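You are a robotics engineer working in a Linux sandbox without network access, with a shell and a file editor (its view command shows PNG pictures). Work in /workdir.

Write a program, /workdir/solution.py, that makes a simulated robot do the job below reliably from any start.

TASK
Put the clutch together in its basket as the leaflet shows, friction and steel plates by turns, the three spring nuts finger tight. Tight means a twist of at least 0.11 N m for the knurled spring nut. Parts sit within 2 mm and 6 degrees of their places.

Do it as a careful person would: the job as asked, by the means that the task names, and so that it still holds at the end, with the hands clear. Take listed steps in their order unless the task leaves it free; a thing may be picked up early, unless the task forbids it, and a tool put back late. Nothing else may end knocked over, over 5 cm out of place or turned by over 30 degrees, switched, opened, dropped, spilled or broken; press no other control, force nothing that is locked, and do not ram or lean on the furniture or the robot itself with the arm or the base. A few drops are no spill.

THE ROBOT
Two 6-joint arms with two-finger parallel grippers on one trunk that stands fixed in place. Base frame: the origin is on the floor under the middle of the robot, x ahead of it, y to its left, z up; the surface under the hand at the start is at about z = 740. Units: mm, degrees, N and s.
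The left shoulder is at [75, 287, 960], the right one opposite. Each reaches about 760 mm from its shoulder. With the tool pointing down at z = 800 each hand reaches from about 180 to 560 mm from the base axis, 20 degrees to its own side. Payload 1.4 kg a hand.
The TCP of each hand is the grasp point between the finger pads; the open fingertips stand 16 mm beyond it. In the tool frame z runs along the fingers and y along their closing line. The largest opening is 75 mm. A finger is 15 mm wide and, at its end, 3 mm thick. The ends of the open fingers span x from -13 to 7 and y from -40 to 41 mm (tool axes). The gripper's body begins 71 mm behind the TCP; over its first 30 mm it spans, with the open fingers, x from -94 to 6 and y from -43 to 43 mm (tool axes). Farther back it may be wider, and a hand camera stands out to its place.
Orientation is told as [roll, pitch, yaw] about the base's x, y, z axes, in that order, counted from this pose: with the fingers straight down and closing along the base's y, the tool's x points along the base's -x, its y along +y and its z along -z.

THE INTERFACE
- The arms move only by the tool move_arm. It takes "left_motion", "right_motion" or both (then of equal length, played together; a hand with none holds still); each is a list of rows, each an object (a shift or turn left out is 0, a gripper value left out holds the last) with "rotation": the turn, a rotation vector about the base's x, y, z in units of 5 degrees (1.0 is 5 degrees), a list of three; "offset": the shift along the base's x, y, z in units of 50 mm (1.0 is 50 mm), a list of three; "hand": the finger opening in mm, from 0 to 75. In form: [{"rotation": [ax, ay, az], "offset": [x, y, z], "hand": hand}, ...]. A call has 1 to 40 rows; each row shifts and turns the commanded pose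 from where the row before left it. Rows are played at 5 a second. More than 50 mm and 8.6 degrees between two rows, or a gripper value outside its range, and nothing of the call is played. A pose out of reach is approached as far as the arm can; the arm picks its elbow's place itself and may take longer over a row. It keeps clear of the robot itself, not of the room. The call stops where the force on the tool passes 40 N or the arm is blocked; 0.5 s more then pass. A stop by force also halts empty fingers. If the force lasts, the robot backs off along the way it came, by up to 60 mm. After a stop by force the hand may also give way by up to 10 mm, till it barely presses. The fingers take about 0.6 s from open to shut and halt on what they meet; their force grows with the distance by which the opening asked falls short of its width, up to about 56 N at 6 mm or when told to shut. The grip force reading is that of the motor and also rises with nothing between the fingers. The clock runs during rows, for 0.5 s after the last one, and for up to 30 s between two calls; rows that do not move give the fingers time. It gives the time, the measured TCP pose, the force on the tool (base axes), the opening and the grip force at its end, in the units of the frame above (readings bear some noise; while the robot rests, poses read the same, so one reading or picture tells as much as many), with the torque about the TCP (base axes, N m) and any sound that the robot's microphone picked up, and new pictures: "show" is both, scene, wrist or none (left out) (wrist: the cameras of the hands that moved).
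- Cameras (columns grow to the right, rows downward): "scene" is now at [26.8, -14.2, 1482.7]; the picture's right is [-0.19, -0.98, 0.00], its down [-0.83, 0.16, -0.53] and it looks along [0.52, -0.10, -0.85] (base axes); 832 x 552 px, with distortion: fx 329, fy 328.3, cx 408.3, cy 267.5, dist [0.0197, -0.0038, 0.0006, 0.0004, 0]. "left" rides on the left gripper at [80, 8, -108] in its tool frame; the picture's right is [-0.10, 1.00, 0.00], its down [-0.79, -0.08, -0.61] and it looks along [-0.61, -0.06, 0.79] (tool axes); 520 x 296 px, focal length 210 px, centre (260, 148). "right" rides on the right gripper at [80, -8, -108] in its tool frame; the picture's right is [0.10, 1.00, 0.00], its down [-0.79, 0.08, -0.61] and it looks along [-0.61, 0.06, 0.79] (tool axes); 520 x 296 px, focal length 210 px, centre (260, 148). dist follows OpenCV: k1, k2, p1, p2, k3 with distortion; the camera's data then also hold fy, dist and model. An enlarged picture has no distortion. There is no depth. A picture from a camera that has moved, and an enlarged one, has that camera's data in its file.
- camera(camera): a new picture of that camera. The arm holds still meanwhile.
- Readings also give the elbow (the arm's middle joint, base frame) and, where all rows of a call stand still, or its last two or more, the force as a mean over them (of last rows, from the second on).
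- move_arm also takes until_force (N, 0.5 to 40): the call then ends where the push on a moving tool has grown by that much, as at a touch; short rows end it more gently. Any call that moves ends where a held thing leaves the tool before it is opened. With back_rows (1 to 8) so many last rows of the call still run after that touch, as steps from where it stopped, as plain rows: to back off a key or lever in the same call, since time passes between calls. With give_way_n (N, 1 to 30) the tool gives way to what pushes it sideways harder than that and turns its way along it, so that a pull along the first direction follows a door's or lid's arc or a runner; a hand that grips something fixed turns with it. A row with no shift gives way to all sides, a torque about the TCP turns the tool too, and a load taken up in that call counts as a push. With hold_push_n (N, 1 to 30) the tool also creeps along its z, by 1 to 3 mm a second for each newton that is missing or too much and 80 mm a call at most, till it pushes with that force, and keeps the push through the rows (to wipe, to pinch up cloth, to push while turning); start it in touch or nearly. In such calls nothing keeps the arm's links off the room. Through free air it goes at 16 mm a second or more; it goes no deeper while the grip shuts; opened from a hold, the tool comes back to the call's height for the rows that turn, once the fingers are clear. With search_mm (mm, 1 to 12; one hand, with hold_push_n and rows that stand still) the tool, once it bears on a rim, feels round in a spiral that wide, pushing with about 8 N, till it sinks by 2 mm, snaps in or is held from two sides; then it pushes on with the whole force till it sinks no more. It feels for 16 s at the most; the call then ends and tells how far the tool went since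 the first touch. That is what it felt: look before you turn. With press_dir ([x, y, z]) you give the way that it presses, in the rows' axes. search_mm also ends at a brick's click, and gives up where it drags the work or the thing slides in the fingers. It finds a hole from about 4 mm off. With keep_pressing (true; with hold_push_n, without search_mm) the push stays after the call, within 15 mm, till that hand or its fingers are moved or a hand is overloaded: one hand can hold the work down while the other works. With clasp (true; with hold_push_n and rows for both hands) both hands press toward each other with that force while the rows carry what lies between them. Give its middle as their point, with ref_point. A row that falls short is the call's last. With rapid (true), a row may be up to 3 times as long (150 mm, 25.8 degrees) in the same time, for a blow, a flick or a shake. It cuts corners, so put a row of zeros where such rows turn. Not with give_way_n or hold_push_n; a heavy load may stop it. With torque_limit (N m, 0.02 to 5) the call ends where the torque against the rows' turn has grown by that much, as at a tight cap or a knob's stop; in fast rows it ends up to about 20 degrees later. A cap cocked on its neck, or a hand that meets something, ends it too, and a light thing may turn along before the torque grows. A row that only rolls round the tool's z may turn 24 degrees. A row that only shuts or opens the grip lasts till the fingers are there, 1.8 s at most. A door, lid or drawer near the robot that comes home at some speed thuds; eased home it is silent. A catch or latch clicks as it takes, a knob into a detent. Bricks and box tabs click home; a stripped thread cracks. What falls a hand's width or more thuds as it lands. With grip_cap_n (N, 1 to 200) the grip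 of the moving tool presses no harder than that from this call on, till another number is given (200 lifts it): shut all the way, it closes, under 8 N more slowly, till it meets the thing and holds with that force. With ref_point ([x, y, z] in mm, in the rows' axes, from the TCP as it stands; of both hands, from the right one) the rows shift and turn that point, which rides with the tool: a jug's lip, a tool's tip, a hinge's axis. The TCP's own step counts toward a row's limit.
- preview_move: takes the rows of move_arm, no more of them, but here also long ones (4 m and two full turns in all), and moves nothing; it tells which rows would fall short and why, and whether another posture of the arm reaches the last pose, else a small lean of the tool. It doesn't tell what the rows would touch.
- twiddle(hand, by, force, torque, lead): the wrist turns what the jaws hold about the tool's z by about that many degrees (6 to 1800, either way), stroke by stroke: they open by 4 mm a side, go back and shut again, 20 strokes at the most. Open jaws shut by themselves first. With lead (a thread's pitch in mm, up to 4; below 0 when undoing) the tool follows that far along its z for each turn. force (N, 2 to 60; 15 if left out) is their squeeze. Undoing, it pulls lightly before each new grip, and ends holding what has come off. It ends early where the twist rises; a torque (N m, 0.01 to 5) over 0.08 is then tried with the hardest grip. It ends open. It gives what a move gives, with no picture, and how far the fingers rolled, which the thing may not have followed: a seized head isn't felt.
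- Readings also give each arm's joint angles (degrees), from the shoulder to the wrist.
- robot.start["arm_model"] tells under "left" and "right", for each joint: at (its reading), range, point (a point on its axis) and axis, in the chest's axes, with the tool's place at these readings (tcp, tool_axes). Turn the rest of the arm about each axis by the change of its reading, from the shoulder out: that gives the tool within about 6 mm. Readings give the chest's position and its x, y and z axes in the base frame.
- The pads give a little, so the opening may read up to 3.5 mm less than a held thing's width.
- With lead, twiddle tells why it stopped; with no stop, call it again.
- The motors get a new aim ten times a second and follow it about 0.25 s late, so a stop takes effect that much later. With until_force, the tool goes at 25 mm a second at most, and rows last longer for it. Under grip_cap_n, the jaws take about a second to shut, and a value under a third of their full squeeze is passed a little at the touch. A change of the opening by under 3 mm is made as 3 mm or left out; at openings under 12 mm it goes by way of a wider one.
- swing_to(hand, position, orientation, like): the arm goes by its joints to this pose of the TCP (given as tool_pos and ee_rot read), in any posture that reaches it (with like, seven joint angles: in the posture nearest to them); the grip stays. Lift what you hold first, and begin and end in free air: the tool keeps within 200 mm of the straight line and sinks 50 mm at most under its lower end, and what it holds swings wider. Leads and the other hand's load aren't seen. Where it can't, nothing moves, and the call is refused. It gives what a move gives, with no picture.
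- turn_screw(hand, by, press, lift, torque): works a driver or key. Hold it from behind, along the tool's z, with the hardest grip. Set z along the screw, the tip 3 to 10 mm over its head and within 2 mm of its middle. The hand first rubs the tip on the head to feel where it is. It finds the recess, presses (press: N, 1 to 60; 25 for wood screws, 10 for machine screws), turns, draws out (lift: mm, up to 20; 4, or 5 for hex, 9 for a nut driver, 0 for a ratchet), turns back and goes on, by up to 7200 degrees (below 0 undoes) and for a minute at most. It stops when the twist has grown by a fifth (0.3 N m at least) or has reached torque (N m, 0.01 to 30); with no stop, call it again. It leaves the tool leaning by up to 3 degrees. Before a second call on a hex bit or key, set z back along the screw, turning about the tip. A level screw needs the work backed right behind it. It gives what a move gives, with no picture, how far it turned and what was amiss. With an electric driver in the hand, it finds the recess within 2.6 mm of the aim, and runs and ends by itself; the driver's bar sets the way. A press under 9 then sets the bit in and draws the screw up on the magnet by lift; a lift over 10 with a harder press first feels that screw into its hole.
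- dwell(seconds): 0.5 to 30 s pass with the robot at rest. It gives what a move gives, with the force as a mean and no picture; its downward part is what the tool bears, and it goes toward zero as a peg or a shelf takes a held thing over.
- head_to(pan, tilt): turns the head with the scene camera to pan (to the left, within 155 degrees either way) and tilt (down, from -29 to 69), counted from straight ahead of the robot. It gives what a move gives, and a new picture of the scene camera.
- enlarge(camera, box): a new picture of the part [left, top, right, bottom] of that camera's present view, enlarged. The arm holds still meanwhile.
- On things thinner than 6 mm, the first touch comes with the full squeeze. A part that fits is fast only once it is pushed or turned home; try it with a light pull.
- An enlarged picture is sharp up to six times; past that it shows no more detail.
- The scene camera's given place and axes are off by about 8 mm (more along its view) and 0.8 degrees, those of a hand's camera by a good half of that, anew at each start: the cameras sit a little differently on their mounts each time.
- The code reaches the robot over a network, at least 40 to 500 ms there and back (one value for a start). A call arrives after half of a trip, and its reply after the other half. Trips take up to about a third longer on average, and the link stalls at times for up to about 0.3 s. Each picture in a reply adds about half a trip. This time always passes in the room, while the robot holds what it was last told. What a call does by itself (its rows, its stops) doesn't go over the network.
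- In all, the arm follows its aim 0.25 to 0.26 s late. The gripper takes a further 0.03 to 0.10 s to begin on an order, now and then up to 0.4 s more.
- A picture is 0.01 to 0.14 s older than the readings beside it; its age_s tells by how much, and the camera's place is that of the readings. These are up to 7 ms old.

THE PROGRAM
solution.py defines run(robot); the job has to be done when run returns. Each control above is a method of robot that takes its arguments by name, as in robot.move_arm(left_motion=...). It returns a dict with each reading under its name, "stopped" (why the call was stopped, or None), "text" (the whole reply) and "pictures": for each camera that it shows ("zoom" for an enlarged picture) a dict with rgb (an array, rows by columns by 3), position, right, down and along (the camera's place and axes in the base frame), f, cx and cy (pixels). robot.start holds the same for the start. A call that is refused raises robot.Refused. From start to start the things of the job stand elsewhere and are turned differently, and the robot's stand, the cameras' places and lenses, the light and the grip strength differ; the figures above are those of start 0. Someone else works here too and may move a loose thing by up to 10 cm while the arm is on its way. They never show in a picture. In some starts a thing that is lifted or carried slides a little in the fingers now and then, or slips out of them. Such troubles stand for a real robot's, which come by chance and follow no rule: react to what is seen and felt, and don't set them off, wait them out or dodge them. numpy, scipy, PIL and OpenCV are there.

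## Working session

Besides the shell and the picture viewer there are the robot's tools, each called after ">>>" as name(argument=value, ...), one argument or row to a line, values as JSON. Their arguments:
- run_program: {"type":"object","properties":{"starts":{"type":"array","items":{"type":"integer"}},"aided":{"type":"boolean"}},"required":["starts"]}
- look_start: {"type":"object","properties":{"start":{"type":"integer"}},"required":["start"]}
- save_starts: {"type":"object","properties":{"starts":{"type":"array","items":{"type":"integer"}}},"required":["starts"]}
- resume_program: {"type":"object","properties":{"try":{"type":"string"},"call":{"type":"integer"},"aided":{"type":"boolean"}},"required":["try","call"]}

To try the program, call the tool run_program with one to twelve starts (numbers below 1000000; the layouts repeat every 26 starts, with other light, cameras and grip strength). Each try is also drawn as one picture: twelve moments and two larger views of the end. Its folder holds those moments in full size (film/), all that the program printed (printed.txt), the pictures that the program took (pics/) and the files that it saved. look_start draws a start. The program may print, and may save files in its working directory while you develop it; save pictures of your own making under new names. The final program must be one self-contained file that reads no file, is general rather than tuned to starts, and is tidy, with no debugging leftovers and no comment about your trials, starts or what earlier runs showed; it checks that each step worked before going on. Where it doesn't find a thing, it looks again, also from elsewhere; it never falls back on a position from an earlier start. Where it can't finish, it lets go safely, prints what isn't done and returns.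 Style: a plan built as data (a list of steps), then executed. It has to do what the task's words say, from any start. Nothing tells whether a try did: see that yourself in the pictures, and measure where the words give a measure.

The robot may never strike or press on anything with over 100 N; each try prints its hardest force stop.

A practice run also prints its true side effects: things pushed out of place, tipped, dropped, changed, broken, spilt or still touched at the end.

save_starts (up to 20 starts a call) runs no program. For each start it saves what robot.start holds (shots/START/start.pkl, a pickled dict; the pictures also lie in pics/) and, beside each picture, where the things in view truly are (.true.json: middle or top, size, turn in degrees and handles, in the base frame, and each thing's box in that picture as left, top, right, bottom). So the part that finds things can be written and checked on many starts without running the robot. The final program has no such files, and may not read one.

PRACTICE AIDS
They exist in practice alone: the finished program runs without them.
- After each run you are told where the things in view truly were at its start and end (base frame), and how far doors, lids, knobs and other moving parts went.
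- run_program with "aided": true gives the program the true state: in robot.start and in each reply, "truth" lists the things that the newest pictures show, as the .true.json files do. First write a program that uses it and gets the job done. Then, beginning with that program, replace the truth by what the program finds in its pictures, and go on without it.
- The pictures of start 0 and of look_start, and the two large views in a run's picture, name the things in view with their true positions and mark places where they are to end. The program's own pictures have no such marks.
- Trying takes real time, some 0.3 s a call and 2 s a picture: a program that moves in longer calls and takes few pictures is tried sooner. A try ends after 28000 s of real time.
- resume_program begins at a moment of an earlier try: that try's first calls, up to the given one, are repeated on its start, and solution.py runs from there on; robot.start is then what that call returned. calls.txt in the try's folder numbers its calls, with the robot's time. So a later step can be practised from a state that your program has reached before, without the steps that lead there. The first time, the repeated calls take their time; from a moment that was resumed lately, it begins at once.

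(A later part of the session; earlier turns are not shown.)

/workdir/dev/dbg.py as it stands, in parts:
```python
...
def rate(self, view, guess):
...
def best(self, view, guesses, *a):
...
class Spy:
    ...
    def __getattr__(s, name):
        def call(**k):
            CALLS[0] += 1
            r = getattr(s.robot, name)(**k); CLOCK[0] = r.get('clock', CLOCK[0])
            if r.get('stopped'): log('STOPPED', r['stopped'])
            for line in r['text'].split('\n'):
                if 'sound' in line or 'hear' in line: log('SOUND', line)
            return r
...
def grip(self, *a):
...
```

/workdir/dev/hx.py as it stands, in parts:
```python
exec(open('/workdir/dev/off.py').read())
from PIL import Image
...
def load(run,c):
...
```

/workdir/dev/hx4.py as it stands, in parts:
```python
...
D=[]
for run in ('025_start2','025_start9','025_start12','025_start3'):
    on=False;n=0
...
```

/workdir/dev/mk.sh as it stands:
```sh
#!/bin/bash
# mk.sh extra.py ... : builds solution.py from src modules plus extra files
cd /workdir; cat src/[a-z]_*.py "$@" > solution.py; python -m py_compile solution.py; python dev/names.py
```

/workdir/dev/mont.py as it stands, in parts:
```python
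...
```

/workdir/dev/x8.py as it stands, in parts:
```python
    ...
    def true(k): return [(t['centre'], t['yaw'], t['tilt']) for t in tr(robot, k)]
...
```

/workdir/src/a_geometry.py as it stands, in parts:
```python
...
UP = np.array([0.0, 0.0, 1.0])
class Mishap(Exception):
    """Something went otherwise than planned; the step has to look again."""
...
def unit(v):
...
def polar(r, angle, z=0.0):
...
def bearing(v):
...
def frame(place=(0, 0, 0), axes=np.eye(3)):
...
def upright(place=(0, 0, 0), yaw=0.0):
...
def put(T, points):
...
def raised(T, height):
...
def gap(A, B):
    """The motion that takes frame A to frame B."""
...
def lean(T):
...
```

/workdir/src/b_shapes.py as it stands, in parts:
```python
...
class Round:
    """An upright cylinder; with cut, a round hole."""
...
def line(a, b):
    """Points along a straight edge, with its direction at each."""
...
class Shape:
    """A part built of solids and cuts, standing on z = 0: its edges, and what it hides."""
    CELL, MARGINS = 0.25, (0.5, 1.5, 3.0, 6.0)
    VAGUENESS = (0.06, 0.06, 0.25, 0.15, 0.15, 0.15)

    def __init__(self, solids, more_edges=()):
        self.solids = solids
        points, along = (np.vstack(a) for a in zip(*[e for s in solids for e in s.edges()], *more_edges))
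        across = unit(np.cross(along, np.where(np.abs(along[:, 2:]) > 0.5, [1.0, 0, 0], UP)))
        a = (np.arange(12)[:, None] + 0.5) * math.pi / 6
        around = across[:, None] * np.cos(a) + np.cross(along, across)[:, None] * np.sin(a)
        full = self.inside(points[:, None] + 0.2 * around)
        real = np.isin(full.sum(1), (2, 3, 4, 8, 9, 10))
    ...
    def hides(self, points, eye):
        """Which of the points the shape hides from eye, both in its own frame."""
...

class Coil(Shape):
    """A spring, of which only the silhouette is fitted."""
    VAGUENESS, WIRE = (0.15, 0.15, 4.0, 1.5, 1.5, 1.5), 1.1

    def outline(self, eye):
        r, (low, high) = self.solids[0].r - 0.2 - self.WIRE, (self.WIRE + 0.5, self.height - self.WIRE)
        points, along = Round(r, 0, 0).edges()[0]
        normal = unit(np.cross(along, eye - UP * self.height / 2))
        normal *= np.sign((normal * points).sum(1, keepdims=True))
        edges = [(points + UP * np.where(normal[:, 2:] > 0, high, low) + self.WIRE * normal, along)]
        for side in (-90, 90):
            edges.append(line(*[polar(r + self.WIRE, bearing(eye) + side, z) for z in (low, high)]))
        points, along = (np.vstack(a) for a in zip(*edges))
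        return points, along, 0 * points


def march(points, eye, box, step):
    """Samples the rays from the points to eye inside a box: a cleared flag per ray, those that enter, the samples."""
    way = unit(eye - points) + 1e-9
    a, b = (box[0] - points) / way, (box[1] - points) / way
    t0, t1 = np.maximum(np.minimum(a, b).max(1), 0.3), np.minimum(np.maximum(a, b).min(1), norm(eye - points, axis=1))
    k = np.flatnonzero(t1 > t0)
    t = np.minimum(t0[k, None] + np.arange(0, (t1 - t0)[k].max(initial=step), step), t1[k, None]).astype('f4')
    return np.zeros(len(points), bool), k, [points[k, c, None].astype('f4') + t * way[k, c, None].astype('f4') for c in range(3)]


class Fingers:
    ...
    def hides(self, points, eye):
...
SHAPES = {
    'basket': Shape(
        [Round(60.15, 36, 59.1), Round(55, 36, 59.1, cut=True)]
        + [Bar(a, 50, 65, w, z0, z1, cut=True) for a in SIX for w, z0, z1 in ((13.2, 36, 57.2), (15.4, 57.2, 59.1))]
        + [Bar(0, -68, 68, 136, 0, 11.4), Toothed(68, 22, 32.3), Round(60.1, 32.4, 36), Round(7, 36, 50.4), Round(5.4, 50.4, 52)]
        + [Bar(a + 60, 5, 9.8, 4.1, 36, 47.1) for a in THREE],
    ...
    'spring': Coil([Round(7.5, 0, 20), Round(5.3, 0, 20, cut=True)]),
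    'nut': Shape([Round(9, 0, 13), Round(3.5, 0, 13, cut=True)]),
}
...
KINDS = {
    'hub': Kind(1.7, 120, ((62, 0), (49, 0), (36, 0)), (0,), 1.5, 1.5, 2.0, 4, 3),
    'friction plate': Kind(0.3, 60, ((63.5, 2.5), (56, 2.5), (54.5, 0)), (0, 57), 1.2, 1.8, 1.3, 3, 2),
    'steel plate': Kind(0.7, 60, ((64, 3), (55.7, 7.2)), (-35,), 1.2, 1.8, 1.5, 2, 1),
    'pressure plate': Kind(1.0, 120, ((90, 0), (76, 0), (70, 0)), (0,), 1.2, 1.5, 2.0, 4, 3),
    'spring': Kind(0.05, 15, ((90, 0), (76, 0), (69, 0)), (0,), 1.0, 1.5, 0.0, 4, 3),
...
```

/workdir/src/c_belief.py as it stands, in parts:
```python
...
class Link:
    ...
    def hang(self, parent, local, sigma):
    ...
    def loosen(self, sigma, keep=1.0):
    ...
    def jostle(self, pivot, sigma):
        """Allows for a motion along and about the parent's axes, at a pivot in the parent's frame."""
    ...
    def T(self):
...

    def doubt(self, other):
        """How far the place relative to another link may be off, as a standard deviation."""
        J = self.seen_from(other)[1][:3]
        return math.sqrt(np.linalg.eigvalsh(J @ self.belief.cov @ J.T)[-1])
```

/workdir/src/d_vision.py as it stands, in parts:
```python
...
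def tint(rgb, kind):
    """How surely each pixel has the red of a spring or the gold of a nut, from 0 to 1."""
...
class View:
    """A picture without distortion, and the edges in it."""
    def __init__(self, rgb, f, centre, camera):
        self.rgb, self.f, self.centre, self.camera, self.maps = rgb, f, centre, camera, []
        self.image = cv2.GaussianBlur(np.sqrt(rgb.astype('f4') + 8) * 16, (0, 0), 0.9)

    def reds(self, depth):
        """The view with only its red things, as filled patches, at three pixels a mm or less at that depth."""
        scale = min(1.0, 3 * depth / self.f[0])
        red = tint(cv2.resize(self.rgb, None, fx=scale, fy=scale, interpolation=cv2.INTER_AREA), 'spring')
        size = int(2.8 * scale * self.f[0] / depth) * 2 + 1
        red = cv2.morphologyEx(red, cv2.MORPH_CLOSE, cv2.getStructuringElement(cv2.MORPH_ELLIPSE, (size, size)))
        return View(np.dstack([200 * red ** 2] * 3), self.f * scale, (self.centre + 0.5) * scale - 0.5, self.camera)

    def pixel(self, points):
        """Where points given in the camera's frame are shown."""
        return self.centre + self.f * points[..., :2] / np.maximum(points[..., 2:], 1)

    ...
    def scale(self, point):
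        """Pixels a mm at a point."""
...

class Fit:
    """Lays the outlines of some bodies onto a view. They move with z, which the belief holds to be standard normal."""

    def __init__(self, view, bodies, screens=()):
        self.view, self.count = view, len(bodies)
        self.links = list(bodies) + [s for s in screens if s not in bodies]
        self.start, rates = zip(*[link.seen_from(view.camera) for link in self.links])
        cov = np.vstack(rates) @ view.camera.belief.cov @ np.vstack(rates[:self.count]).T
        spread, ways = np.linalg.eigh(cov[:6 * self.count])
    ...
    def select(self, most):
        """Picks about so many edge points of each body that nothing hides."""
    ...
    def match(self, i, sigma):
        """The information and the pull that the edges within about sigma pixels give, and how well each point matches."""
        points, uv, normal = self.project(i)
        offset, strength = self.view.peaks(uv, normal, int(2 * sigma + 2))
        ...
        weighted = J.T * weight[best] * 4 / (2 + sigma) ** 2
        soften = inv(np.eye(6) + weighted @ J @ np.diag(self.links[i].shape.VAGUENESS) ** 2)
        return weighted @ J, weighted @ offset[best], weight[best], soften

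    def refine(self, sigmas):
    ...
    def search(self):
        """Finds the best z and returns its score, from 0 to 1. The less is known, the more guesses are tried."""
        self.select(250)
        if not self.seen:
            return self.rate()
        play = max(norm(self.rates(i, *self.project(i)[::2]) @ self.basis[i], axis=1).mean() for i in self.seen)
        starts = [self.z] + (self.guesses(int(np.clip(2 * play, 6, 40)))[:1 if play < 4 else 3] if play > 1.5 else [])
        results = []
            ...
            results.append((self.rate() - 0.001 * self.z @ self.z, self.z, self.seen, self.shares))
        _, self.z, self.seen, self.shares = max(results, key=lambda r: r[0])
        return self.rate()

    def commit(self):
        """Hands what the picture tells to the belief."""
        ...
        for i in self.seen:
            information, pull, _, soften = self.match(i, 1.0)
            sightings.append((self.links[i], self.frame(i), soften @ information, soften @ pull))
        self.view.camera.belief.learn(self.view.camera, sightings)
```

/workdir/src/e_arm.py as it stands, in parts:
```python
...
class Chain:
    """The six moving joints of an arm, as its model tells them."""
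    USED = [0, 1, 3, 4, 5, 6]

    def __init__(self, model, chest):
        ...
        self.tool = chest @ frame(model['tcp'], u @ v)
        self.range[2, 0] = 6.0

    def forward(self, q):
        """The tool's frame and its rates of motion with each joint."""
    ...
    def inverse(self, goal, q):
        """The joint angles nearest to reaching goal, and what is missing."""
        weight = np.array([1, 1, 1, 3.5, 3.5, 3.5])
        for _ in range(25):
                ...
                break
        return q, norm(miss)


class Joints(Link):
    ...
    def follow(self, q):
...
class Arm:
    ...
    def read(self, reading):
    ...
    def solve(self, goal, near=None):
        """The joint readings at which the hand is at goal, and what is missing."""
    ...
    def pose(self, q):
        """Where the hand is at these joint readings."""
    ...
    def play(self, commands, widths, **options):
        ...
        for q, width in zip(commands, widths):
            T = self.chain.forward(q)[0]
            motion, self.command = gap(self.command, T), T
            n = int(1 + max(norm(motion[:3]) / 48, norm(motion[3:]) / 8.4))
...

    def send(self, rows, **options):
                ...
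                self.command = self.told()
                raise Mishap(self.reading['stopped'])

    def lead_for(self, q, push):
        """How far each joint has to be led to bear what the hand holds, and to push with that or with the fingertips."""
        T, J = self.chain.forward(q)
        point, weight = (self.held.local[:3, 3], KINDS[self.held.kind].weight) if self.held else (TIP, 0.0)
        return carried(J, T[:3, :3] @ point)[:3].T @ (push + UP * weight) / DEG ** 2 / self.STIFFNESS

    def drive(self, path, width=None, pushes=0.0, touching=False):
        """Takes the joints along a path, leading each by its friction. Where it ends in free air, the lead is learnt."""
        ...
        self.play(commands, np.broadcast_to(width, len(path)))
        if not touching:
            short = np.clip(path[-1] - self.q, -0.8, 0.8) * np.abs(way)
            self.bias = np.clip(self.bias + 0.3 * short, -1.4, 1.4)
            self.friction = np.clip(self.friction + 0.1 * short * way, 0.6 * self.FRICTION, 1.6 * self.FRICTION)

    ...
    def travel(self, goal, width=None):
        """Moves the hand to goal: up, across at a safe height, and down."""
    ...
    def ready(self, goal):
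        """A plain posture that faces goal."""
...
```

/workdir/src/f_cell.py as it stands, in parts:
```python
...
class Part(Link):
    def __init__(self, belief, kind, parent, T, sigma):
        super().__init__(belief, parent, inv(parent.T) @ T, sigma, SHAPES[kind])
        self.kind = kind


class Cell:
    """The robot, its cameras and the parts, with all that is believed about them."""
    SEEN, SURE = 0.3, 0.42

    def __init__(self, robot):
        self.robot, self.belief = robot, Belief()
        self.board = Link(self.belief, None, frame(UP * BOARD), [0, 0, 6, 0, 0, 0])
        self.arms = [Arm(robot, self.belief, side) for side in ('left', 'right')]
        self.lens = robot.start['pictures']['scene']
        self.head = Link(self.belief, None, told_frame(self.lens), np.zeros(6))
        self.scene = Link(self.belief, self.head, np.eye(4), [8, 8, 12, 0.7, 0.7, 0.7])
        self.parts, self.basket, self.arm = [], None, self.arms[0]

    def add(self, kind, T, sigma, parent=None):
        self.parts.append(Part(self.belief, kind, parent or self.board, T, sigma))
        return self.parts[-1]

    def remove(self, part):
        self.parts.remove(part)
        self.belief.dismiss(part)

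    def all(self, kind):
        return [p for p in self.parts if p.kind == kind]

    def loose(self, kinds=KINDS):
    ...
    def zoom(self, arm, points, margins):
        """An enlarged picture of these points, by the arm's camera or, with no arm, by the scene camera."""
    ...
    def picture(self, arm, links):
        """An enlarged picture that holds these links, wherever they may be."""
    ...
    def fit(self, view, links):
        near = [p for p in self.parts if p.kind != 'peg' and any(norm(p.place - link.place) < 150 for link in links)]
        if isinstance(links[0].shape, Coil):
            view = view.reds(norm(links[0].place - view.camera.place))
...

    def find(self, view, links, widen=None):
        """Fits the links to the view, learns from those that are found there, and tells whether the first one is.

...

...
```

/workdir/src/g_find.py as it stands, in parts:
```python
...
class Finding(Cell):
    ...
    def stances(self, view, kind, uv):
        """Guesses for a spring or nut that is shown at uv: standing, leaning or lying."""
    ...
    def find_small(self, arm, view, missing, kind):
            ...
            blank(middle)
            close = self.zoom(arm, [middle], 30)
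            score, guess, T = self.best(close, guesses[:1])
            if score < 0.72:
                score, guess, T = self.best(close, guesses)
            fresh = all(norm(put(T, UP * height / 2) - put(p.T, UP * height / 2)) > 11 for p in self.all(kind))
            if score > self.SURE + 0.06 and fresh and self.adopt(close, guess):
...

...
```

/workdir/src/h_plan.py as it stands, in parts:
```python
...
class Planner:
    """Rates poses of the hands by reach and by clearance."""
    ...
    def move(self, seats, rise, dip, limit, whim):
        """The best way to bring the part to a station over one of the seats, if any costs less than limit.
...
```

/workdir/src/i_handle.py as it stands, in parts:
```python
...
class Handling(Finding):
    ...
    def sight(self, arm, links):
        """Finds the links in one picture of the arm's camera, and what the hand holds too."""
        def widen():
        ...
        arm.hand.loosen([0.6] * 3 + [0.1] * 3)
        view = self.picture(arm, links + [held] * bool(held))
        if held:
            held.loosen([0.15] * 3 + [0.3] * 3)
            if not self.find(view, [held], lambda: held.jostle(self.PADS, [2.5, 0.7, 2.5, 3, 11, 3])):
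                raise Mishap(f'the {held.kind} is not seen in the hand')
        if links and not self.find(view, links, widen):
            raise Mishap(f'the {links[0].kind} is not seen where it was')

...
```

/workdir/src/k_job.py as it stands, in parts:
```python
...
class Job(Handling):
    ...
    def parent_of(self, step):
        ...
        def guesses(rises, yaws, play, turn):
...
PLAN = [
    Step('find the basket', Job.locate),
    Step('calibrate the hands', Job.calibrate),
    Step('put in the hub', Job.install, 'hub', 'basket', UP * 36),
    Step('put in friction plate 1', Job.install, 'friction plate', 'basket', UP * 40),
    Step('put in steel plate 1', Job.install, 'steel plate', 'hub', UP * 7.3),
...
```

```bash
cd /workdir && cat > dev/off.py <<'E'
import os
os.environ['OMP_NUM_THREADS']=os.environ['OPENBLAS_NUM_THREADS']='1'
import glob,pickle,json,time,sys,types
for f in sorted(glob.glob('/workdir/src/[a-z]_*.py')): exec(compile(open(f).read(),f,'exec'))
sys.path.insert(0,'/workdir/dev')
from mont import mont
np.set_printoptions(precision=2, suppress=True, linewidth=200)
NAMES = {'clutch hub': 'hub', 'friction plate': 'friction plate', 'steel clutch plate': 'steel plate', 'pressure plate': 'pressure plate',
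         'clutch spring': 'spring', 'knurled spring nut': 'nut', 'clutch basket': 'basket'}
class Fake:
    def __init__(s,n): s.start=pickle.load(open(f'/workdir/shots/{n}/start.pkl','rb'))
def truth(n):
    out={}
    for c in('scene','left','right'):
        for t in json.load(open(f'/workdir/shots/{n}/pics/000_{c}.true.json'))['things']: out[t['name'],tuple(t['centre'])]=t
    return list(out.values())
def state(run,name):
    m=types.ModuleType('sol'); m.__dict__.update(globals()); sys.modules['sol']=m
    cell=pickle.load(open(f'/workdir/runs/{run}/{name}.pkl','rb'))[0]
    cell.todo=PLAN[len(PLAN)-cell.todo:]
    for p in cell.parts: p.shape=SHAPES[p.kind]
    return cell
E
cat > dev/t2.py <<'E'
exec(open('/workdir/dev/off.py').read())
job=state('025_start12','c0504'); step=job.todo[0]; part=job.loose(['spring'])[0]
parent,kind=job.parent_of(step),KINDS['spring']; level=put(inv(job.basket.T)@parent.T,step.place)[2]
seats=[parent.T@upright(step.place,t) for t in range(0,360,15)]
m=Planner(job,part).move(seats,kind.stations[-1][0]-level,0,30,2); print(m.cost,m.arm.side)
arm=m.arm; T=raised(part.T@m.grip.frame,40); q,miss=arm.solve(T,arm.ready(T)); print(q,miss); arm.joints.follow(q)
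part.hang(arm.hand,inv(m.grip.frame),np.ones(6)); arm.held=part
goal=raised(m.seat,46+level*0)@m.grip.frame
print(arm.solve(goal,arm.ready(goal)))
arm.drive=lambda path,w: print(np.array(path))
arm.travel(goal)
print(arm.bias,arm.friction,job.arms[0].bias)
E
python dev/t2.py
```

```text
1.9353135939752213 right
[  8.26  30.27 106.41  28.61  67.9  -48.59] 3.4544115966667726e-05
(array([ 27.72,  61.78,  35.38,  58.74,  81.4 , -15.09]), np.float64(3.877865277146666e-05))
[[  8.23  27.92 103.62  33.74  67.89 -48.61]
 [  8.2   25.57 100.82  38.86  67.89 -48.63]
 [  8.16  23.22  98.02  43.98  67.88 -48.65]
 [ 10.75  28.15  89.62  46.24  69.64 -44.4 ]
 [ 13.19  33.14  81.22  48.52  71.33 -40.2 ]
 [ 15.63  38.09  72.82  50.81  73.02 -36.01]
 [ 18.08  43.04  64.42  53.1   74.71 -31.82]
 [ 20.52  47.99  56.02  55.38  76.4  -27.63]
 [ 22.96  52.94  47.62  57.67  78.08 -23.43]
 [ 25.4   57.89  39.23  59.96  79.77 -19.24]
 [ 27.85  62.86  30.73  62.31  81.46 -15.05]
 [ 27.72  61.78  35.38  58.74  81.4  -15.09]]
[-0.14 -0.25  0.07 -0.51 -0.19 -0.07] [0.16 0.87 0.41 0.44 0.35 0.33] [ 0.42  0.5  -1.38  1.4   0.62  0.21]
```

```bash
cd /workdir && awk '$2~/^c/ {c=substr($2,2)+0; if (c>=596 && c<=602) print}' runs/025_start12/log.txt | cut -c1-140; awk '$2~/^c/ {c=substr($2,2)+0; if (c>=605 && c<=609) print}' runs/025_start2/log.txt | cut -c1-140;  cat > dev/t3.py <<'E'
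exec(open('/workdir/dev/hx.py').read())
for c in (593,600,602):
    j=load('025_start12',c); print(c,j['position'],j['along'],j['right'])
job=state('025_start12','c0504'); arm=job.arms[1]
rng=np.random.default_rng(0); bad=0;n=0
for i in range(3000):
    q=np.array([rng.uniform(0,40),rng.uniform(20,70),rng.uniform(27,100),rng.uniform(0,75),rng.uniform(60,120),rng.uniform(-60,60)])
    T=arm.pose(q)
    if lean(T)<115 or T[2,3]<750: continue
    n+=1; p,miss=arm.solve(T,arm.ready(T))
    if norm(p-q)>2: bad+=1; print(q,p,miss) if bad<8 else 0
print(bad,n)
E
python dev/t3.py
```

```text
   836 c597   aligned fingers [-0.3  0.5  1.  -1.8  0.1  0.3]
   837 c598   grip (0,) 13.9 58.2
   838 c600   fit 314 z 0.9 0.0s spring 0.69 n44 [ 0.1  0.1  0.7  0.2 -0.3 -0.8]
   838 c600  take -> True
   838 c600  set_in right grip [. . .]
   842 c602   fit 315 z 1.0 0.0s spring 0.69 n43 [-0.1  0.1  0.8  0.3 -0.2 -0.4]
   842 c602   fit 316 z 1.4 0.1s basket 0.51 n64 [ 2.9 -2.1  0.8  0.3  0.4  0.1]
   883 c605   fit 356 z 0.6 0.0s spring 0.61 n63 [-0.1 -0.1  0.5 -0.2  0.1  0.3]
   883 c605   aligned fingers [-0.8 -0.3 -0.   0.5 -0.5  0.2]
   885 c606   grip (0,) 14.1 55.1
   886 c608   fit 357 z 0.9 0.0s spring 0.43 n44 [-0.  -0.7  0.7  0.2  0.4  0.4]
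   886 c608   fit 358 z 1.5 0.0s spring 0.51 n44 [ -0.   -0.1   4.6 -13.4  -0.9  -0.3]
   886 c608  take -> True
   886 c608  set_in right grip [. . .]
   886 c608   !! set_in Mishap the right hand cannot reach where it is to go
   886 c608  clear
   888 c609   lay_down right
593 [399.2, -319.4, 835.5] [0.3728, 0.8095, -0.4536] [-0.9084, 0.4179, -0.0009]
600 [399.5, -318.9, 875.8] [0.371, 0.8065, -0.4604] [-0.9108, 0.4126, -0.0111]
602 [420.4, -240.9, 994.9] [0.1704, 0.6447, -0.7452] [-0.7862, 0.5449, 0.2916]
0 1919
```

```bash
cd /workdir && cat > dev/t3.py <<'E'
exec(open('/workdir/dev/hx.py').read())
job=state('025_start12','c0504'); arm=job.arms[1]
T=arm.pose(np.array([27.7,66,20,68,81,-15.]))
for d in range(0,30,4):
    G=frame(polar(d,28))@T; p,miss=arm.solve(G,arm.ready(G)); print(d,p,'%.1f'%miss,'true %.1f'%norm(gap(arm.pose(p),G)))
for s in (2,3,9,12):
    for f in sorted(glob.glob(f'/workdir/runs/025_start{s}/c*.pkl'))[3:11:2]:
        j=state(f'025_start{s}',f[-9:-4]); print(s,f[-9:-4],*[np.round(a.bias,1) for a in j.arms])
E
python dev/t3.py; python dev/pic.py 025_start9 4 .9 378 380 382 395 399 414 429 443
```

```text
0 [ 27.84  66.02  20.    68.02  80.93 -15.06] 0.0 true 1.6
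4 [ 27.85  67.06  18.12  68.8   80.94 -15.04] 19.7 true 3.7
8 [ 27.85  68.82  14.9   70.29  80.94 -15.04] 10.9 true 7.0
12 [ 27.86  62.32  25.78  65.83  80.95 -15.02] 123.1 true 17.7
16 [ 27.87  70.43  12.21  71.36  80.95 -15.02] 25.5 true 14.5
20 [ 27.88  73.51   6.2   74.27  80.95 -15.02] 27.0 true 19.2
24 [ 27.88  73.65   6.2   74.1   80.95 -15.01] 30.7 true 22.9
28 [ 27.89  73.79   6.2   73.93  80.96 -15.  ] 34.3 true 26.5
2 c0079 [ 0.  -0.1 -0.1  0.2 -0.1  0.2] [-0.  -0.2  0.1 -0.1 -0.1 -0.1]
2 c0135 [-0.2 -0.4 -0.1  0.3  0.  -0.1] [ 0.  -0.3  0.1 -0.2 -0.1  0. ]
2 c0192 [-0.1 -0.6  0.   0.3  0.  -0. ] [ 0.1 -0.4  0.  -0.2  0.1  0.1]
2 c0248 [-0.2 -0.5  0.2 -0.1 -0.1 -0.2] [ 0.1 -0.4  0.4 -0.4  0.2  0.1]
3 c0077 [ 0.  -0.3  0.2 -0.2 -0.2 -0.1] [-0.2  0.1 -0.2  0.2 -0.1 -0.2]
3 c0148 [-0.1 -0.4  0.1  0.3  0.1  0.1] [ 0.  -0.1 -0.1  0.1 -0.2 -0.1]
3 c0219 [-0.1 -0.6  0.   0.3  0.1  0.1] [ 0.1 -0.3  0.3 -0.3 -0.2 -0.1]
3 c0303 [ 0.  -0.4  0.4 -0.3  0.3  0.3] [ 0.1 -0.2  0.1 -0.5  0.1  0.2]
9 c0081 [ 0.1 -0.2  0.  -0.1 -0.1 -0.2] [-0.1 -0.3  0.1  0.1 -0.1 -0.2]
9 c0151 [ 0.1 -0.3 -0.  -0.1  0.1  0. ] [-0.  -0.3  0.2 -0.3 -0.3 -0.1]
9 c0260 [ 0.1 -0.3 -0.  -0.1  0.1  0. ] [-0.1 -0.6  0.8 -0.6 -0.2 -0.5]
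9 c0376 [ 0.   0.1 -0.5  0.4  0.1 -0.2] [ 0.   1.2 -1.4  1.4  0.   0.2]
12 c0072 [ 0.1 -0.3  0.3 -0.2 -0.1 -0.1] [-0.  -0.1 -0.1  0.3 -0.1 -0.1]
12 c0164 [ 0.  -0.3 -0.2  0.   0.1 -0. ] [ 0.1 -0.3 -0.1  0.1 -0.   0.1]
12 c0274 [-0.1 -0.2 -0.4  0.1  0.1  0. ] [-0.1 -0.2  0.2 -0.2 -0.1 -0. ]
12 c0391 [ 0.2  0.4 -1.2  1.2  0.7  0. ] [-0.1 -0.2 -0.1 -0.6 -0.1  0. ]
```

View /workdir/pics/a.png

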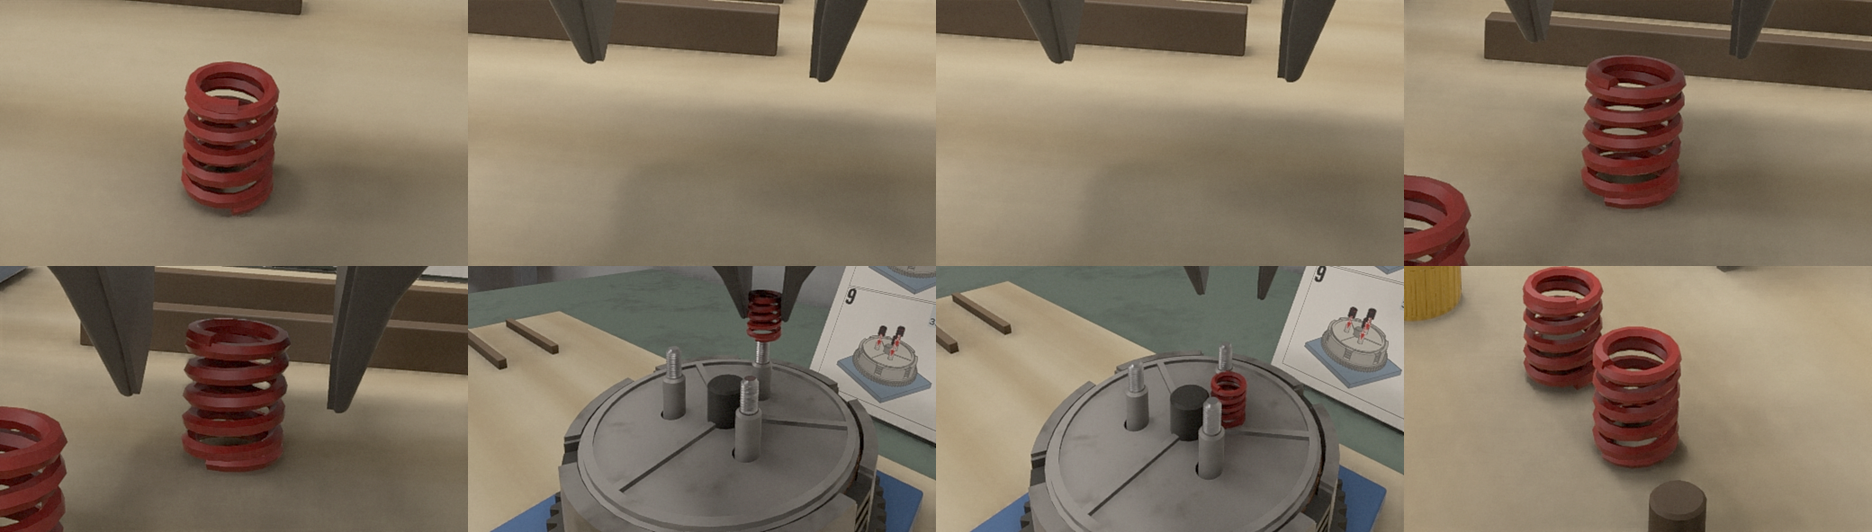

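```bash
cd /workdir && cat > dev/ed.py <<'E'
def sub(name, old, new):
    import glob
    p = glob.glob(f'/workdir/src/{name}_*.py')[0] if len(name) == 1 else name
    s = open(p).read()
    assert s.count(old) == 1, (name, s.count(old), old[:80])
    open(p, 'w').write(s.replace(old, new))
def cut(name, first, last, new):
    """Replaces from first up to (not including) last."""
    import glob
    p = glob.glob(f'/workdir/src/{name}_*.py')[0] if len(name) == 1 else name
    s = open(p).read()
    assert s.count(first) == 1, (name, s.count(first), first[:80])
    i = s.index(first); j = s.index(last, i + 1) if last else len(s)
    open(p, 'w').write(s[:i] + new + s[j:])
E
cp -r src dev/src_025; PYTHONPATH=dev python - <<'E'
from ed import *
cut('b','class Coil(Shape):','def march','''class Coil(Shape):
    """A spring. Its outline is that of the wire, which is wound closer at both ends; other things it hides as a tube."""
    VAGUENESS = (0.1, 0.1, 0.7, 0.5, 0.5, 0.5)
    RADIUS, WIRE, TURNS, RISES = 6.3, 1.15, (0, 1, 5, 6), (1.2, 2.4, 17.6, 18.8)

    def outline(self, eye):
        t = np.linspace(0, self.TURNS[-1], 500)
        core = np.c_[self.RADIUS * np.cos(2 * math.pi * t), self.RADIUS * np.sin(2 * math.pi * t), np.interp(t, self.TURNS, self.RISES)]
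        along, sight, edges = unit(np.gradient(core, axis=0)), unit(eye - core), []
        for side in (-1, 1):
            points = core + side * self.WIRE * unit(np.cross(along, sight))
            shown = np.cumsum(norm(np.cross(np.gradient(points, axis=0), sight), axis=1))
            k = np.flatnonzero(np.diff(shown // 0.7))
            edges.append((points[k], along[k]))
        points, along = (np.vstack(a) for a in zip(*edges))
        hidden, k, (x, y, z) = march(points, eye, ([-8, -8, -1], [8, 8, self.height + 1]), 0.7)
        phase = np.arctan2(y, x) / (2 * math.pi) % 1
        turn = np.clip(np.round(np.interp(z, self.RISES, self.TURNS) - phase), 0, self.TURNS[-1] - 1) + phase
        hidden[k] = (np.hypot(np.hypot(x, y) - self.RADIUS, z - np.interp(turn, self.TURNS, self.RISES)) < 0.9 * self.WIRE).any(1)
        return points[~hidden], along[~hidden], 0 * points[~hidden]


''')
cut('d','    def reds(self, depth):','    def pixel(','')
sub('f','''        self.kind = kind

''','''        self.kind = kind

    def fit(self, view, links, screens):
        return Fit(view, links, screens).search()


class Spring(Part):
    """How its wire is turned about the axis is sought in each picture, and kept out of the frame that the hands go by."""
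    phase = 0.0

    def absorb(self, step):
        self.phase += step[5]
        super().absorb(step * [1, 1, 1, 1, 1, 0])

    def seen_from(self, other):
        T, rates = super().seen_from(other)
        return T @ upright(yaw=self.phase), rates

    def fit(self, view, links, screens):
        self.loosen([0, 0, 0, 0, 0, 20])
        fits = {}
        for self.phase in range(0, 360, 60):
            fits[self.phase] = super().fit(view, links, screens)
        self.phase = max(fits, key=lambda phase: fits[phase].score)
        return fits[self.phase]

''')
sub('f',"self.parts.append(Part(self.belief,","self.parts.append((Spring if kind == 'spring' else Part)(self.belief,")
cut('f',"        if isinstance(links[0].shape, Coil):","    def find(","""        return links[0].fit(view, links, near + [arm.hand for arm in self.arms])

""")
sub('f','''
    def fit(self, view, links, screens):
        return Fit(view, links, screens).search()
''','')
sub('c','''    def doubt(self, other):''','''    def fit(self, view, links, screens):
        """Fits these links, of which this is the first, to a view."""
        return Fit(view, links, screens).search()

    def doubt(self, other):''')
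sub('d','''        """Finds the best z and returns its score, from 0 to 1. The less is known, the more guesses are tried."""
        self.select(250)
        if not self.seen:
            return self.rate()
''','''        """Finds the best z and its score, from 0 to 1. The less is known, the more guesses are tried."""
        self.select(250)
        if not self.seen:
            return self
''')
sub('d','''key=lambda r: r[0])
        return self.rate()
''','''key=lambda r: r[0])
        self.rate()
        return self
''')
# solver
sub('e','''        self.range[2, 0] = 6.0
''','''        self.range += [2, -2]
        self.range[2, 0] = self.STRETCHED
''')
sub('e','''    USED = [0, 1, 3, 4, 5, 6]
''','''    USED, STRETCHED = [0, 1, 3, 4, 5, 6], 14.0
''')
cut('e','        weight = np.array([1, 1, 1, 3.5','        return q, norm(miss)','''        weight, (low, high) = np.array([1, 1, 1, 3.5, 3.5, 3.5]), self.range.T
        for _ in range(40):
            T, J = self.forward(q)
            miss, J = gap(T, goal) * weight, J * weight[:, None]
            J = J * np.where(J.T @ miss > 0, q < high, q > low)
            step = np.linalg.solve(J.T @ J + (0.001 + 0.1 * norm(miss)) * np.eye(6), J.T @ miss)
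            q, before = np.clip(q + step, low, high), q
            if np.abs(q - before).max() < 0.003:
                break
''')
sub('e','''            T = self.chain.forward(q)[0]
            motion, self.command''','''            T = self.chain.forward(np.clip(q, *self.chain.range.T))[0]
            motion, self.command''')
sub('e','''                raise Mishap(self.reading['stopped'])
''','''                raise Mishap(self.reading['stopped'])
            if 'out of reach' in self.reading['text']:
                self.fall_short()

    def fall_short(self):
        """The robot has not followed the rows; its commanded pose is now the one that holds the arm where it is."""
        self.command = self.chain.forward(self.q + self.bias + self.friction * self.joints.side)[0]
        raise Mishap(f'the {self.side} arm has fallen short of a move')
''')
sub('e','''        if not touching:
            short''','''        if not touching:
            if np.abs(path[-1] - self.q).max() > 4:
                self.fall_short()
            short''')
E
dev/mk.sh; python dev/t3.py | head -8
cat > dev/t4.py <<'E'
exec(open('/workdir/dev/hx.py').read())
import re
ims=[]
for run in ('025_start2','025_start9','025_start12','025_start3'):
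    name=sorted(glob.glob(f'/workdir/runs/{run}/c*.pkl'))[2][-9:-4]
    job=state(run,name)
    for l in [l for l in open(f'/workdir/runs/{run}/log.txt') if 'best of 1 spring' in l][:3]:
        c=int(l.split()[1][1:]); j=load(run,c); p=np.array(re.search(r'\((\S+) (\S+) (\S+)',l).groups(),float)
        v=View(j['rgb'],np.array([j['f'],j.get('fy',j['f'])]),np.array([j['cx'],j['cy']])-.5,job.scene)
        t=time.time(); G=job.stances(v,'spring',v.shown(p+UP*10)+[2,-2]); R=[job.rate(v,g) for g in G]
        print(run[4:],c,np.round([r[0] for r in R],2),R[0][2][:3,3]-p,'%.1fs'%(time.time()-t))
E
python dev/t4.py
```

```text
undefined: {}
0 [ 27.84  66.02  20.01  68.02  80.93 -15.06] 0.0 true 1.6
4 [ 27.85  69.06  14.08  70.47  80.95 -15.  ] 1.9 true 2.2
8 [ 27.86  69.22  14.06  69.8   80.96 -14.94] 4.3 true 3.5
12 [ 27.87  69.38  14.05  69.12  80.98 -14.87] 6.7 true 5.0
16 [ 27.88  69.53  14.04  68.44  80.99 -14.81] 9.0 true 6.5
20 [ 27.89  69.69  14.03  67.76  81.01 -14.75] 11.4 true 8.1
24 [ 27.9   69.85  14.03  67.07  81.03 -14.69] 13.8 true 9.6
28 [ 27.9   70.01  14.03  66.38  81.04 -14.62] 16.2 true 11.2
start2 32 [0.58 0.38 0.32 0.61 0.59 0.52 0.49 0.44 0.37 0.27 0.29 0.35 0.4 ] [-0.06  0.31  0.77] 5.4s
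start2 33 [0.56 0.48 0.3  0.54 0.52 0.28 0.47 0.39 0.38 0.28 0.27 0.37 0.4 ] [-0.5   0.51  0.8 ] 5.2s
start2 34 [0.55 0.48 0.39 0.56 0.54 0.27 0.47 0.37 0.4  0.25 0.29 0.3  0.37] [-0.07  0.25  0.75] 5.1s
start9 31 [0.59 0.5  0.5  0.58 0.56 0.44 0.5  0.42 0.46 0.24 0.24 0.38 0.41] [-0.16  0.27  1.42] 5.3s
start9 32 [0.6  0.5  0.43 0.55 0.47 0.48 0.46 0.47 0.46 0.28 0.25 0.4  0.43] [0.41 0.14 1.11] 5.4s
start9 33 [0.57 0.45 0.49 0.52 0.43 0.53 0.45 0.38 0.41 0.25 0.25 0.34 0.36] [-0.12  0.34  1.39] 5.5s
start12 31 [0.58 0.47 0.33 0.54 0.54 0.54 0.53 0.43 0.39 0.29 0.3  0.37 0.38] [-0.57  0.36  0.62] 5.2s
start12 32 [0.58 0.5  0.45 0.6  0.61 0.34 0.51 0.4  0.47 0.28 0.29 0.31 0.38] [-0.21  0.18  0.35] 5.4s
start12 33 [0.56 0.48 0.36 0.6  0.57 0.28 0.49 0.37 0.41 0.31 0.28 0.28 0.34] [-0.67  0.2   0.62] 5.8s
start3 31 [0.55 0.4  0.3  0.58 0.57 0.26 0.47 0.33 0.24 0.24 0.28 0.28 0.31] [0.02 0.04 0.81] 5.7s
start3 32 [0.55 0.47 0.4  0.52 0.39 0.51 0.4  0.39 0.29 0.27 0.25 0.36 0.38] [ 0.39 -0.22  0.92] 5.5s
start3 33 [0.54 0.48 0.39 0.59 0.44 0.37 0.47 0.44 0.26 0.27 0.25 0.33 0.35] [0.08 0.07 0.81] 5.3s
```

```bash
cd /workdir && PYTHONPATH=dev python - <<'E'
from ed import *
sub('b',"VAGUENESS = (0.06, 0.06, 0.25, 0.15, 0.15, 0.15)","VAGUENESS = (0.06, 0.25, 0.15)")
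sub('b','''    """A part built of solids and cuts, standing on z = 0: its edges, and what it hides."""
''','''    """A part built of solids and cuts, standing on z = 0: its edges, and what it hides.

    Its vagueness is how far even a good fit may be off: across the line of sight, along it, and in turn."""
''')
sub('b',"VAGUENESS = (0.1, 0.1, 0.7, 0.5, 0.5, 0.5)","VAGUENESS = (0.1, 0.7, 0.5)")
sub('b','''def march(''','''class Patch(Shape):
    """A spring that is sought from afar, of which only the silhouette is fitted."""
    VAGUENESS = (0.4, 20.0, 4.0)

    def outline(self, eye):
        r, low, high = Coil.RADIUS - 0.1, Coil.WIRE + 0.5, self.height - Coil.WIRE
        points, along = Round(r, 0, 0).edges()[0]
        normal = unit(np.cross(along, eye - UP * self.height / 2))
        normal *= np.sign((normal * points).sum(1, keepdims=True))
        edges = [(points + UP * np.where(normal[:, 2:] > 0, high, low) + Coil.WIRE * normal, along)]
        edges += [line(*[polar(r + Coil.WIRE, bearing(eye) + side, z) for z in (low, high)]) for side in (-90, 90)]
        points, along = (np.vstack(a) for a in zip(*edges))
        return points, along, 0 * points


def march(''')
sub('b',"""    'nut': Shape([""","""    'patch': Patch([Round(7.5, 0, 20)]),
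    'nut': Shape([""")
sub('d','''        self.rgb, self.f, self.centre, self.camera, self.maps = rgb, f, centre, camera, []
''','''        self.rgb, self.f, self.centre, self.camera, self.maps = rgb, f, centre, camera, []
''')
sub('d','''class Fit:''','''class RedView(View):
    """Only the red things of a view, as filled patches, at three pixels a mm or less near a point."""

    def __init__(self, view, point):
        shrink = min(1.0, 3 / view.scale(point))
        red = tint(cv2.resize(view.rgb, None, fx=shrink, fy=shrink, interpolation=cv2.INTER_AREA), 'spring')
        size = int(2.8 * shrink * view.scale(point)) * 2 + 1
        red = cv2.morphologyEx(red, cv2.MORPH_CLOSE, cv2.getStructuringElement(cv2.MORPH_ELLIPSE, (size, size)))
        super().__init__(np.dstack([200 * red ** 2] * 3), view.f * shrink, (view.centre + 0.5) * shrink - 0.5, view.camera)


class Fit:''')
sub('d','''        soften = inv(np.eye(6) + weighted @ J @ np.diag(self.links[i].shape.VAGUENESS) ** 2)
        return weighted @ J, weighted @ offset[best], weight[best], soften
''','''        return weighted @ J, weighted @ offset[best], weight[best]
''')
sub('d','''            information, pull, _, soften = self.match(i, 1.0)
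''','''            information, pull, _ = self.match(i, 1.0)
            (across, along, turn), ray = self.links[i].shape.VAGUENESS, np.r_[unit(self.frame(i)[:3, 3]), 0, 0, 0]
            soften = inv(np.eye(6) + information @ (np.diag([across] * 3 + [turn] * 3) ** 2 + along ** 2 * np.outer(ray, ray)))
''')
sub('f','''        self.loosen([0, 0, 0, 0, 0, 20])
''','''        self.shape = SHAPES['patch' if isinstance(view, RedView) else 'spring']
        if isinstance(view, RedView):
            return super().fit(view, links, screens)
        self.loosen([0, 0, 0, 0, 0, 20])
''')
sub('g','''            close = self.zoom(arm, [middle], 30)
            score, guess, T = self.best(close, guesses[:1])
            if score < 0.72:
                score, guess, T = self.best(close, guesses)
''','''            close = self.zoom(arm, [middle], 30)
            close = RedView(close, middle) if kind == 'spring' else close
            score, guess, T = self.best(close, guesses)
''')
sub('i','''        view = self.picture(arm, links + [held] * bool(held))
        if held:
            held.loosen([0.15] * 3 + [0.3] * 3)
            if not self.find(view, [held], lambda: held.jostle(self.PADS, [2.5, 0.7, 2.5, 3, 11, 3])):
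                raise Mishap(f'the {held.kind} is not seen in the hand')
        if links and not self.find(view, links, widen):
''','''        if held:
            held.loosen([0.15] * 3 + [0.3] * 3)
            if not self.find(self.picture(arm, [held]), [held], lambda: held.jostle(self.PADS, [2.5, 0.7, 2.5, 3, 11, 3])):
                raise Mishap(f'the {held.kind} is not seen in the hand')
        if links and not self.find(self.picture(arm, links), links, widen):
''')
sub('i','''"""Finds the links in one picture of the arm's camera, and what the hand holds too."""''','''"""Finds what the hand holds, and then the links, with the arm's camera."""''')
sub('dev/dbg.py',"""if 'sound' in line or 'hear' in line: log""","""if 'sound' in line or 'hear' in line or 'reach' in line or 'short' in line: log""")
sub('dev/t4.py',"t=time.time(); G=","v=RedView(v,p); t=time.time(); G=")
E
dev/mk.sh; python dev/t4.py; grep -h "worked" runs/025_*/log.txt | awk '{ $1="";$2=""; print}' | grep -v "in hand \[-[2-9]" | awk '{print}' | sed 's/in hand.*//' | head -60 | cut -c1-70 | paste - - 
```

```text
undefined: {}
start2 32 [0.95 0.5  0.89 0.51 0.5  0.8  0.88 0.52 0.26 0.28 0.42 0.52 0.56] [0.44 0.13 0.07] 0.5s
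start2 33 [0.83 0.47 0.91 0.51 0.88 0.48 0.47 0.53 0.23 0.22 0.5  0.52 0.53] [ 0.46  0.2  -0.16] 0.5s
start2 34 [0.79 0.45 0.88 0.52 0.88 0.65 0.45 0.51 0.26 0.22 0.26 0.49 0.51] [ 0.47  0.15 -0.06] 0.5s
start9 31 [0.88 0.87 0.87 0.52 0.51 0.81 0.5  0.6  0.22 0.28 0.54 0.56 0.54] [0.39 0.07 0.73] 0.5s
start9 32 [0.82 0.88 0.7  0.51 0.89 0.87 0.51 0.52 0.23 0.28 0.54 0.51 0.59] [0.49 0.1  0.58] 0.5s
start9 33 [0.76 0.88 0.89 0.89 0.86 0.47 0.48 0.58 0.19 0.28 0.57 0.58 0.58] [0.43 0.19 0.55] 0.5s
start12 31 [0.83 0.9  0.9  0.52 0.52 0.77 0.48 0.56 0.22 0.27 0.54 0.56 0.56] [ 0.19  0.04 -0.43] 0.5s
start12 32 [0.98 0.9  0.89 0.59 0.51 0.68 0.5  0.57 0.55 0.21 0.24 0.51 0.57] [-0.03  0.13 -0.09] 0.5s
start12 33 [0.89 0.49 0.88 0.52 0.87 0.41 0.86 0.53 0.52 0.23 0.25 0.5  0.53] [-0.02  0.18 -0.28] 0.5s
start3 31 [0.96 0.91 0.91 0.51 0.88 0.46 0.47 0.52 0.21 0.24 0.5  0.52 0.52] [ 0.27 -0.02  0.35] 0.5s
start3 32 [0.78 0.81 0.82 0.52 0.52 0.82 0.48 0.53 0.29 0.32 0.52 0.54 0.54] [ 0.24 -0.04  0.33] 0.5s
start3 33 [0.95 0.89 0.86 0.51 0.49 0.76 0.5  0.56 0.22 0.27 0.54 0.56 0.56] [ 0.31 -0.04  0.33] 0.5s
  worked True [-0.6 0.5 -6.8 0.5 0. 0. ] 	  worked True [-0.1 -0.3 0.7 -0.2 -0.2 0. ] 
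  worked True [ 0.1 -0.6 -3.6 0.1 -0.4 -0. ] 	  worked True [ 0.1 -0.6 -2.1 -1.1 1.8 -0. ] 
  worked True [-0.6 -0.1 -0.3 0.5 0.5 0. ] 	  worked True [-0.1 -0.2 -1.9 -0.2 -0.2 0.1] 
  worked False [-0.8 0.2 0.8 -0.7 0.4 -0.2] 	  worked True [-0.2 -0. -2.3 -0.5 -0. -0.3] 
  worked False [-0.6 0.1 0.9 -0.7 0.3 -0.7] 	  worked True [ 0.2 -0. -0.7 0.8 -0.9 -1.3] 
  worked False [-0.5 -0.1 0.7 -0.7 0.5 -0.1] 	  worked True [-0.1 -0.1 -1.8 -0.2 -0.7 0.2] 
  worked False [-0.4 -0.1 0.7 -0.4 0.3 -0. ] 	  worked True [-1.3 -0.1 -7.2 -0.1 0.1 -0.4] 
  worked True [-1.3 -0.1 -1.2 -0.1 0.1 -0.4] 	  worked True [ 2. -2.2 -0.5 -0.7 -1.1 -0.4] 
  worked True [ 3.4 -3.4 -0. -0.4 -0.5 -0.1] 	  worked True [-0.6 0.9 -7.5 0.2 0.1 0.3] 
  worked True [-0.1 0.2 0.7 -0.2 -0.2 0. ] 	  worked True [-1.1 -0.8 0.8 0.4 -0.4 -0.6] 
  worked True [-0.3 0. -1. -1.4 -0.9 -0.5] 	  worked True [-0.2 -0.3 -3.1 -0.5 0. -0.1] 
  worked True [ 0.3 -0.6 0.6 -0.1 0.3 0.4] 	  worked True [-0.2 0. -1.8 0.7 0.6 0.1] 
  worked True [ 0.4 -0.5 -1.2 1.6 -1.1 -0.3] 	  worked True [-1. -0.7 -6.8 -0.1 0.3 -0.1] 
  worked True [-1. -0.7 -0.8 -0.1 0.3 -0.1] 	  worked False [ 0.9 -0.6 4.1 0. -0.2 0.1] 
  worked False [ 0.8 -1.4 3.6 -0.4 -0.6 -0. ] 	  worked False [ 1.1 -0.5 5.8 -0.5 -0.7 -0.3] 
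  worked True [-0.4 1. -1.4 0. -0.1 -0. ] 	  worked True [ 0.9 1.9 -5.7 0.4 -0.5 0. ] 
  worked True [-0.9 1. -2.2 0. 0.6 -1. ] 	  worked True [ 0.4 -0. -7.1 0.2 0.5 -0.2] 
  worked True [ 0.5 -0.1 0. -0.1 0.2 1.4] 	  worked True [-0. 0.5 0.3 -0.1 -0.1 -0. ] 
  worked True [-0.2 -0.2 0.3 -0.1 0.3 -0.2] 	  worked True [-0.6 0.5 -9.7 0.4 -0.2 -0.2] 
  worked True [ 0.2 -0.1 0.6 -0.1 0. 0.1] 	  worked True [-0.3 -0.2 -2.8 -0.4 -0.2 0. ] 
  worked True [-0.3 -0. -2.4 -0.3 -0.1 0.1] 	  worked False [ 0.2 -0.2 1.3 0.1 -0.3 -0.4] 
  worked True [ 0.1 0.1 -1.5 -0.6 0.3 -0.2] 	  worked False [-0.1 -0.2 1.6 -1.1 0.6 0.2] 
  worked True [ 0. -0.2 -1.3 0.4 -0. -0.1] 	  worked True [-0.5 -0.1 -4.6 -0.1 0.7 -0. ] 
  worked True [-0.2 -0.7 0.4 -0.1 0.2 0.7] 	  worked True [ 0.1 -0.2 -0.3 0.5 -0.9 -0.1] 
  worked False [-0. -0.1 1.9 -0.2 0.2 0.1] 	  worked True [-0.9 -0.3 -4.5 -0.6 0.7 -0.6] 
  worked True [-0.6 -0.5 -4.6 -0.1 0.6 0.1] 	  worked False [-1.4 -0.6 6.3 0.8 -1.2 -0.2] 
  worked True [ 0.2 0.4 -6.8 0.5 0.4 -0.3] 	  worked True [ 0.2 0.4 0.2 0.5 0.4 -0.3] 
  worked True [ 0. 1.3 -2.2 0.2 -0.1 -0.2] 	  worked True [-0.2 1.2 -4.4 0.4 0. 0. ] 
  worked True [ 1.8 0.9 -5.3 0. -0.1 0.3] 	  worked True [ 1. 1.3 -1.6 0.3 -0.8 -0.4] 
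  worked True [ 1.4 1.1 -1.3 0.4 -0.9 0.4] 	  worked False [ 0.7 0.7 2.6 -0.1 -0.8 0.1] 
```

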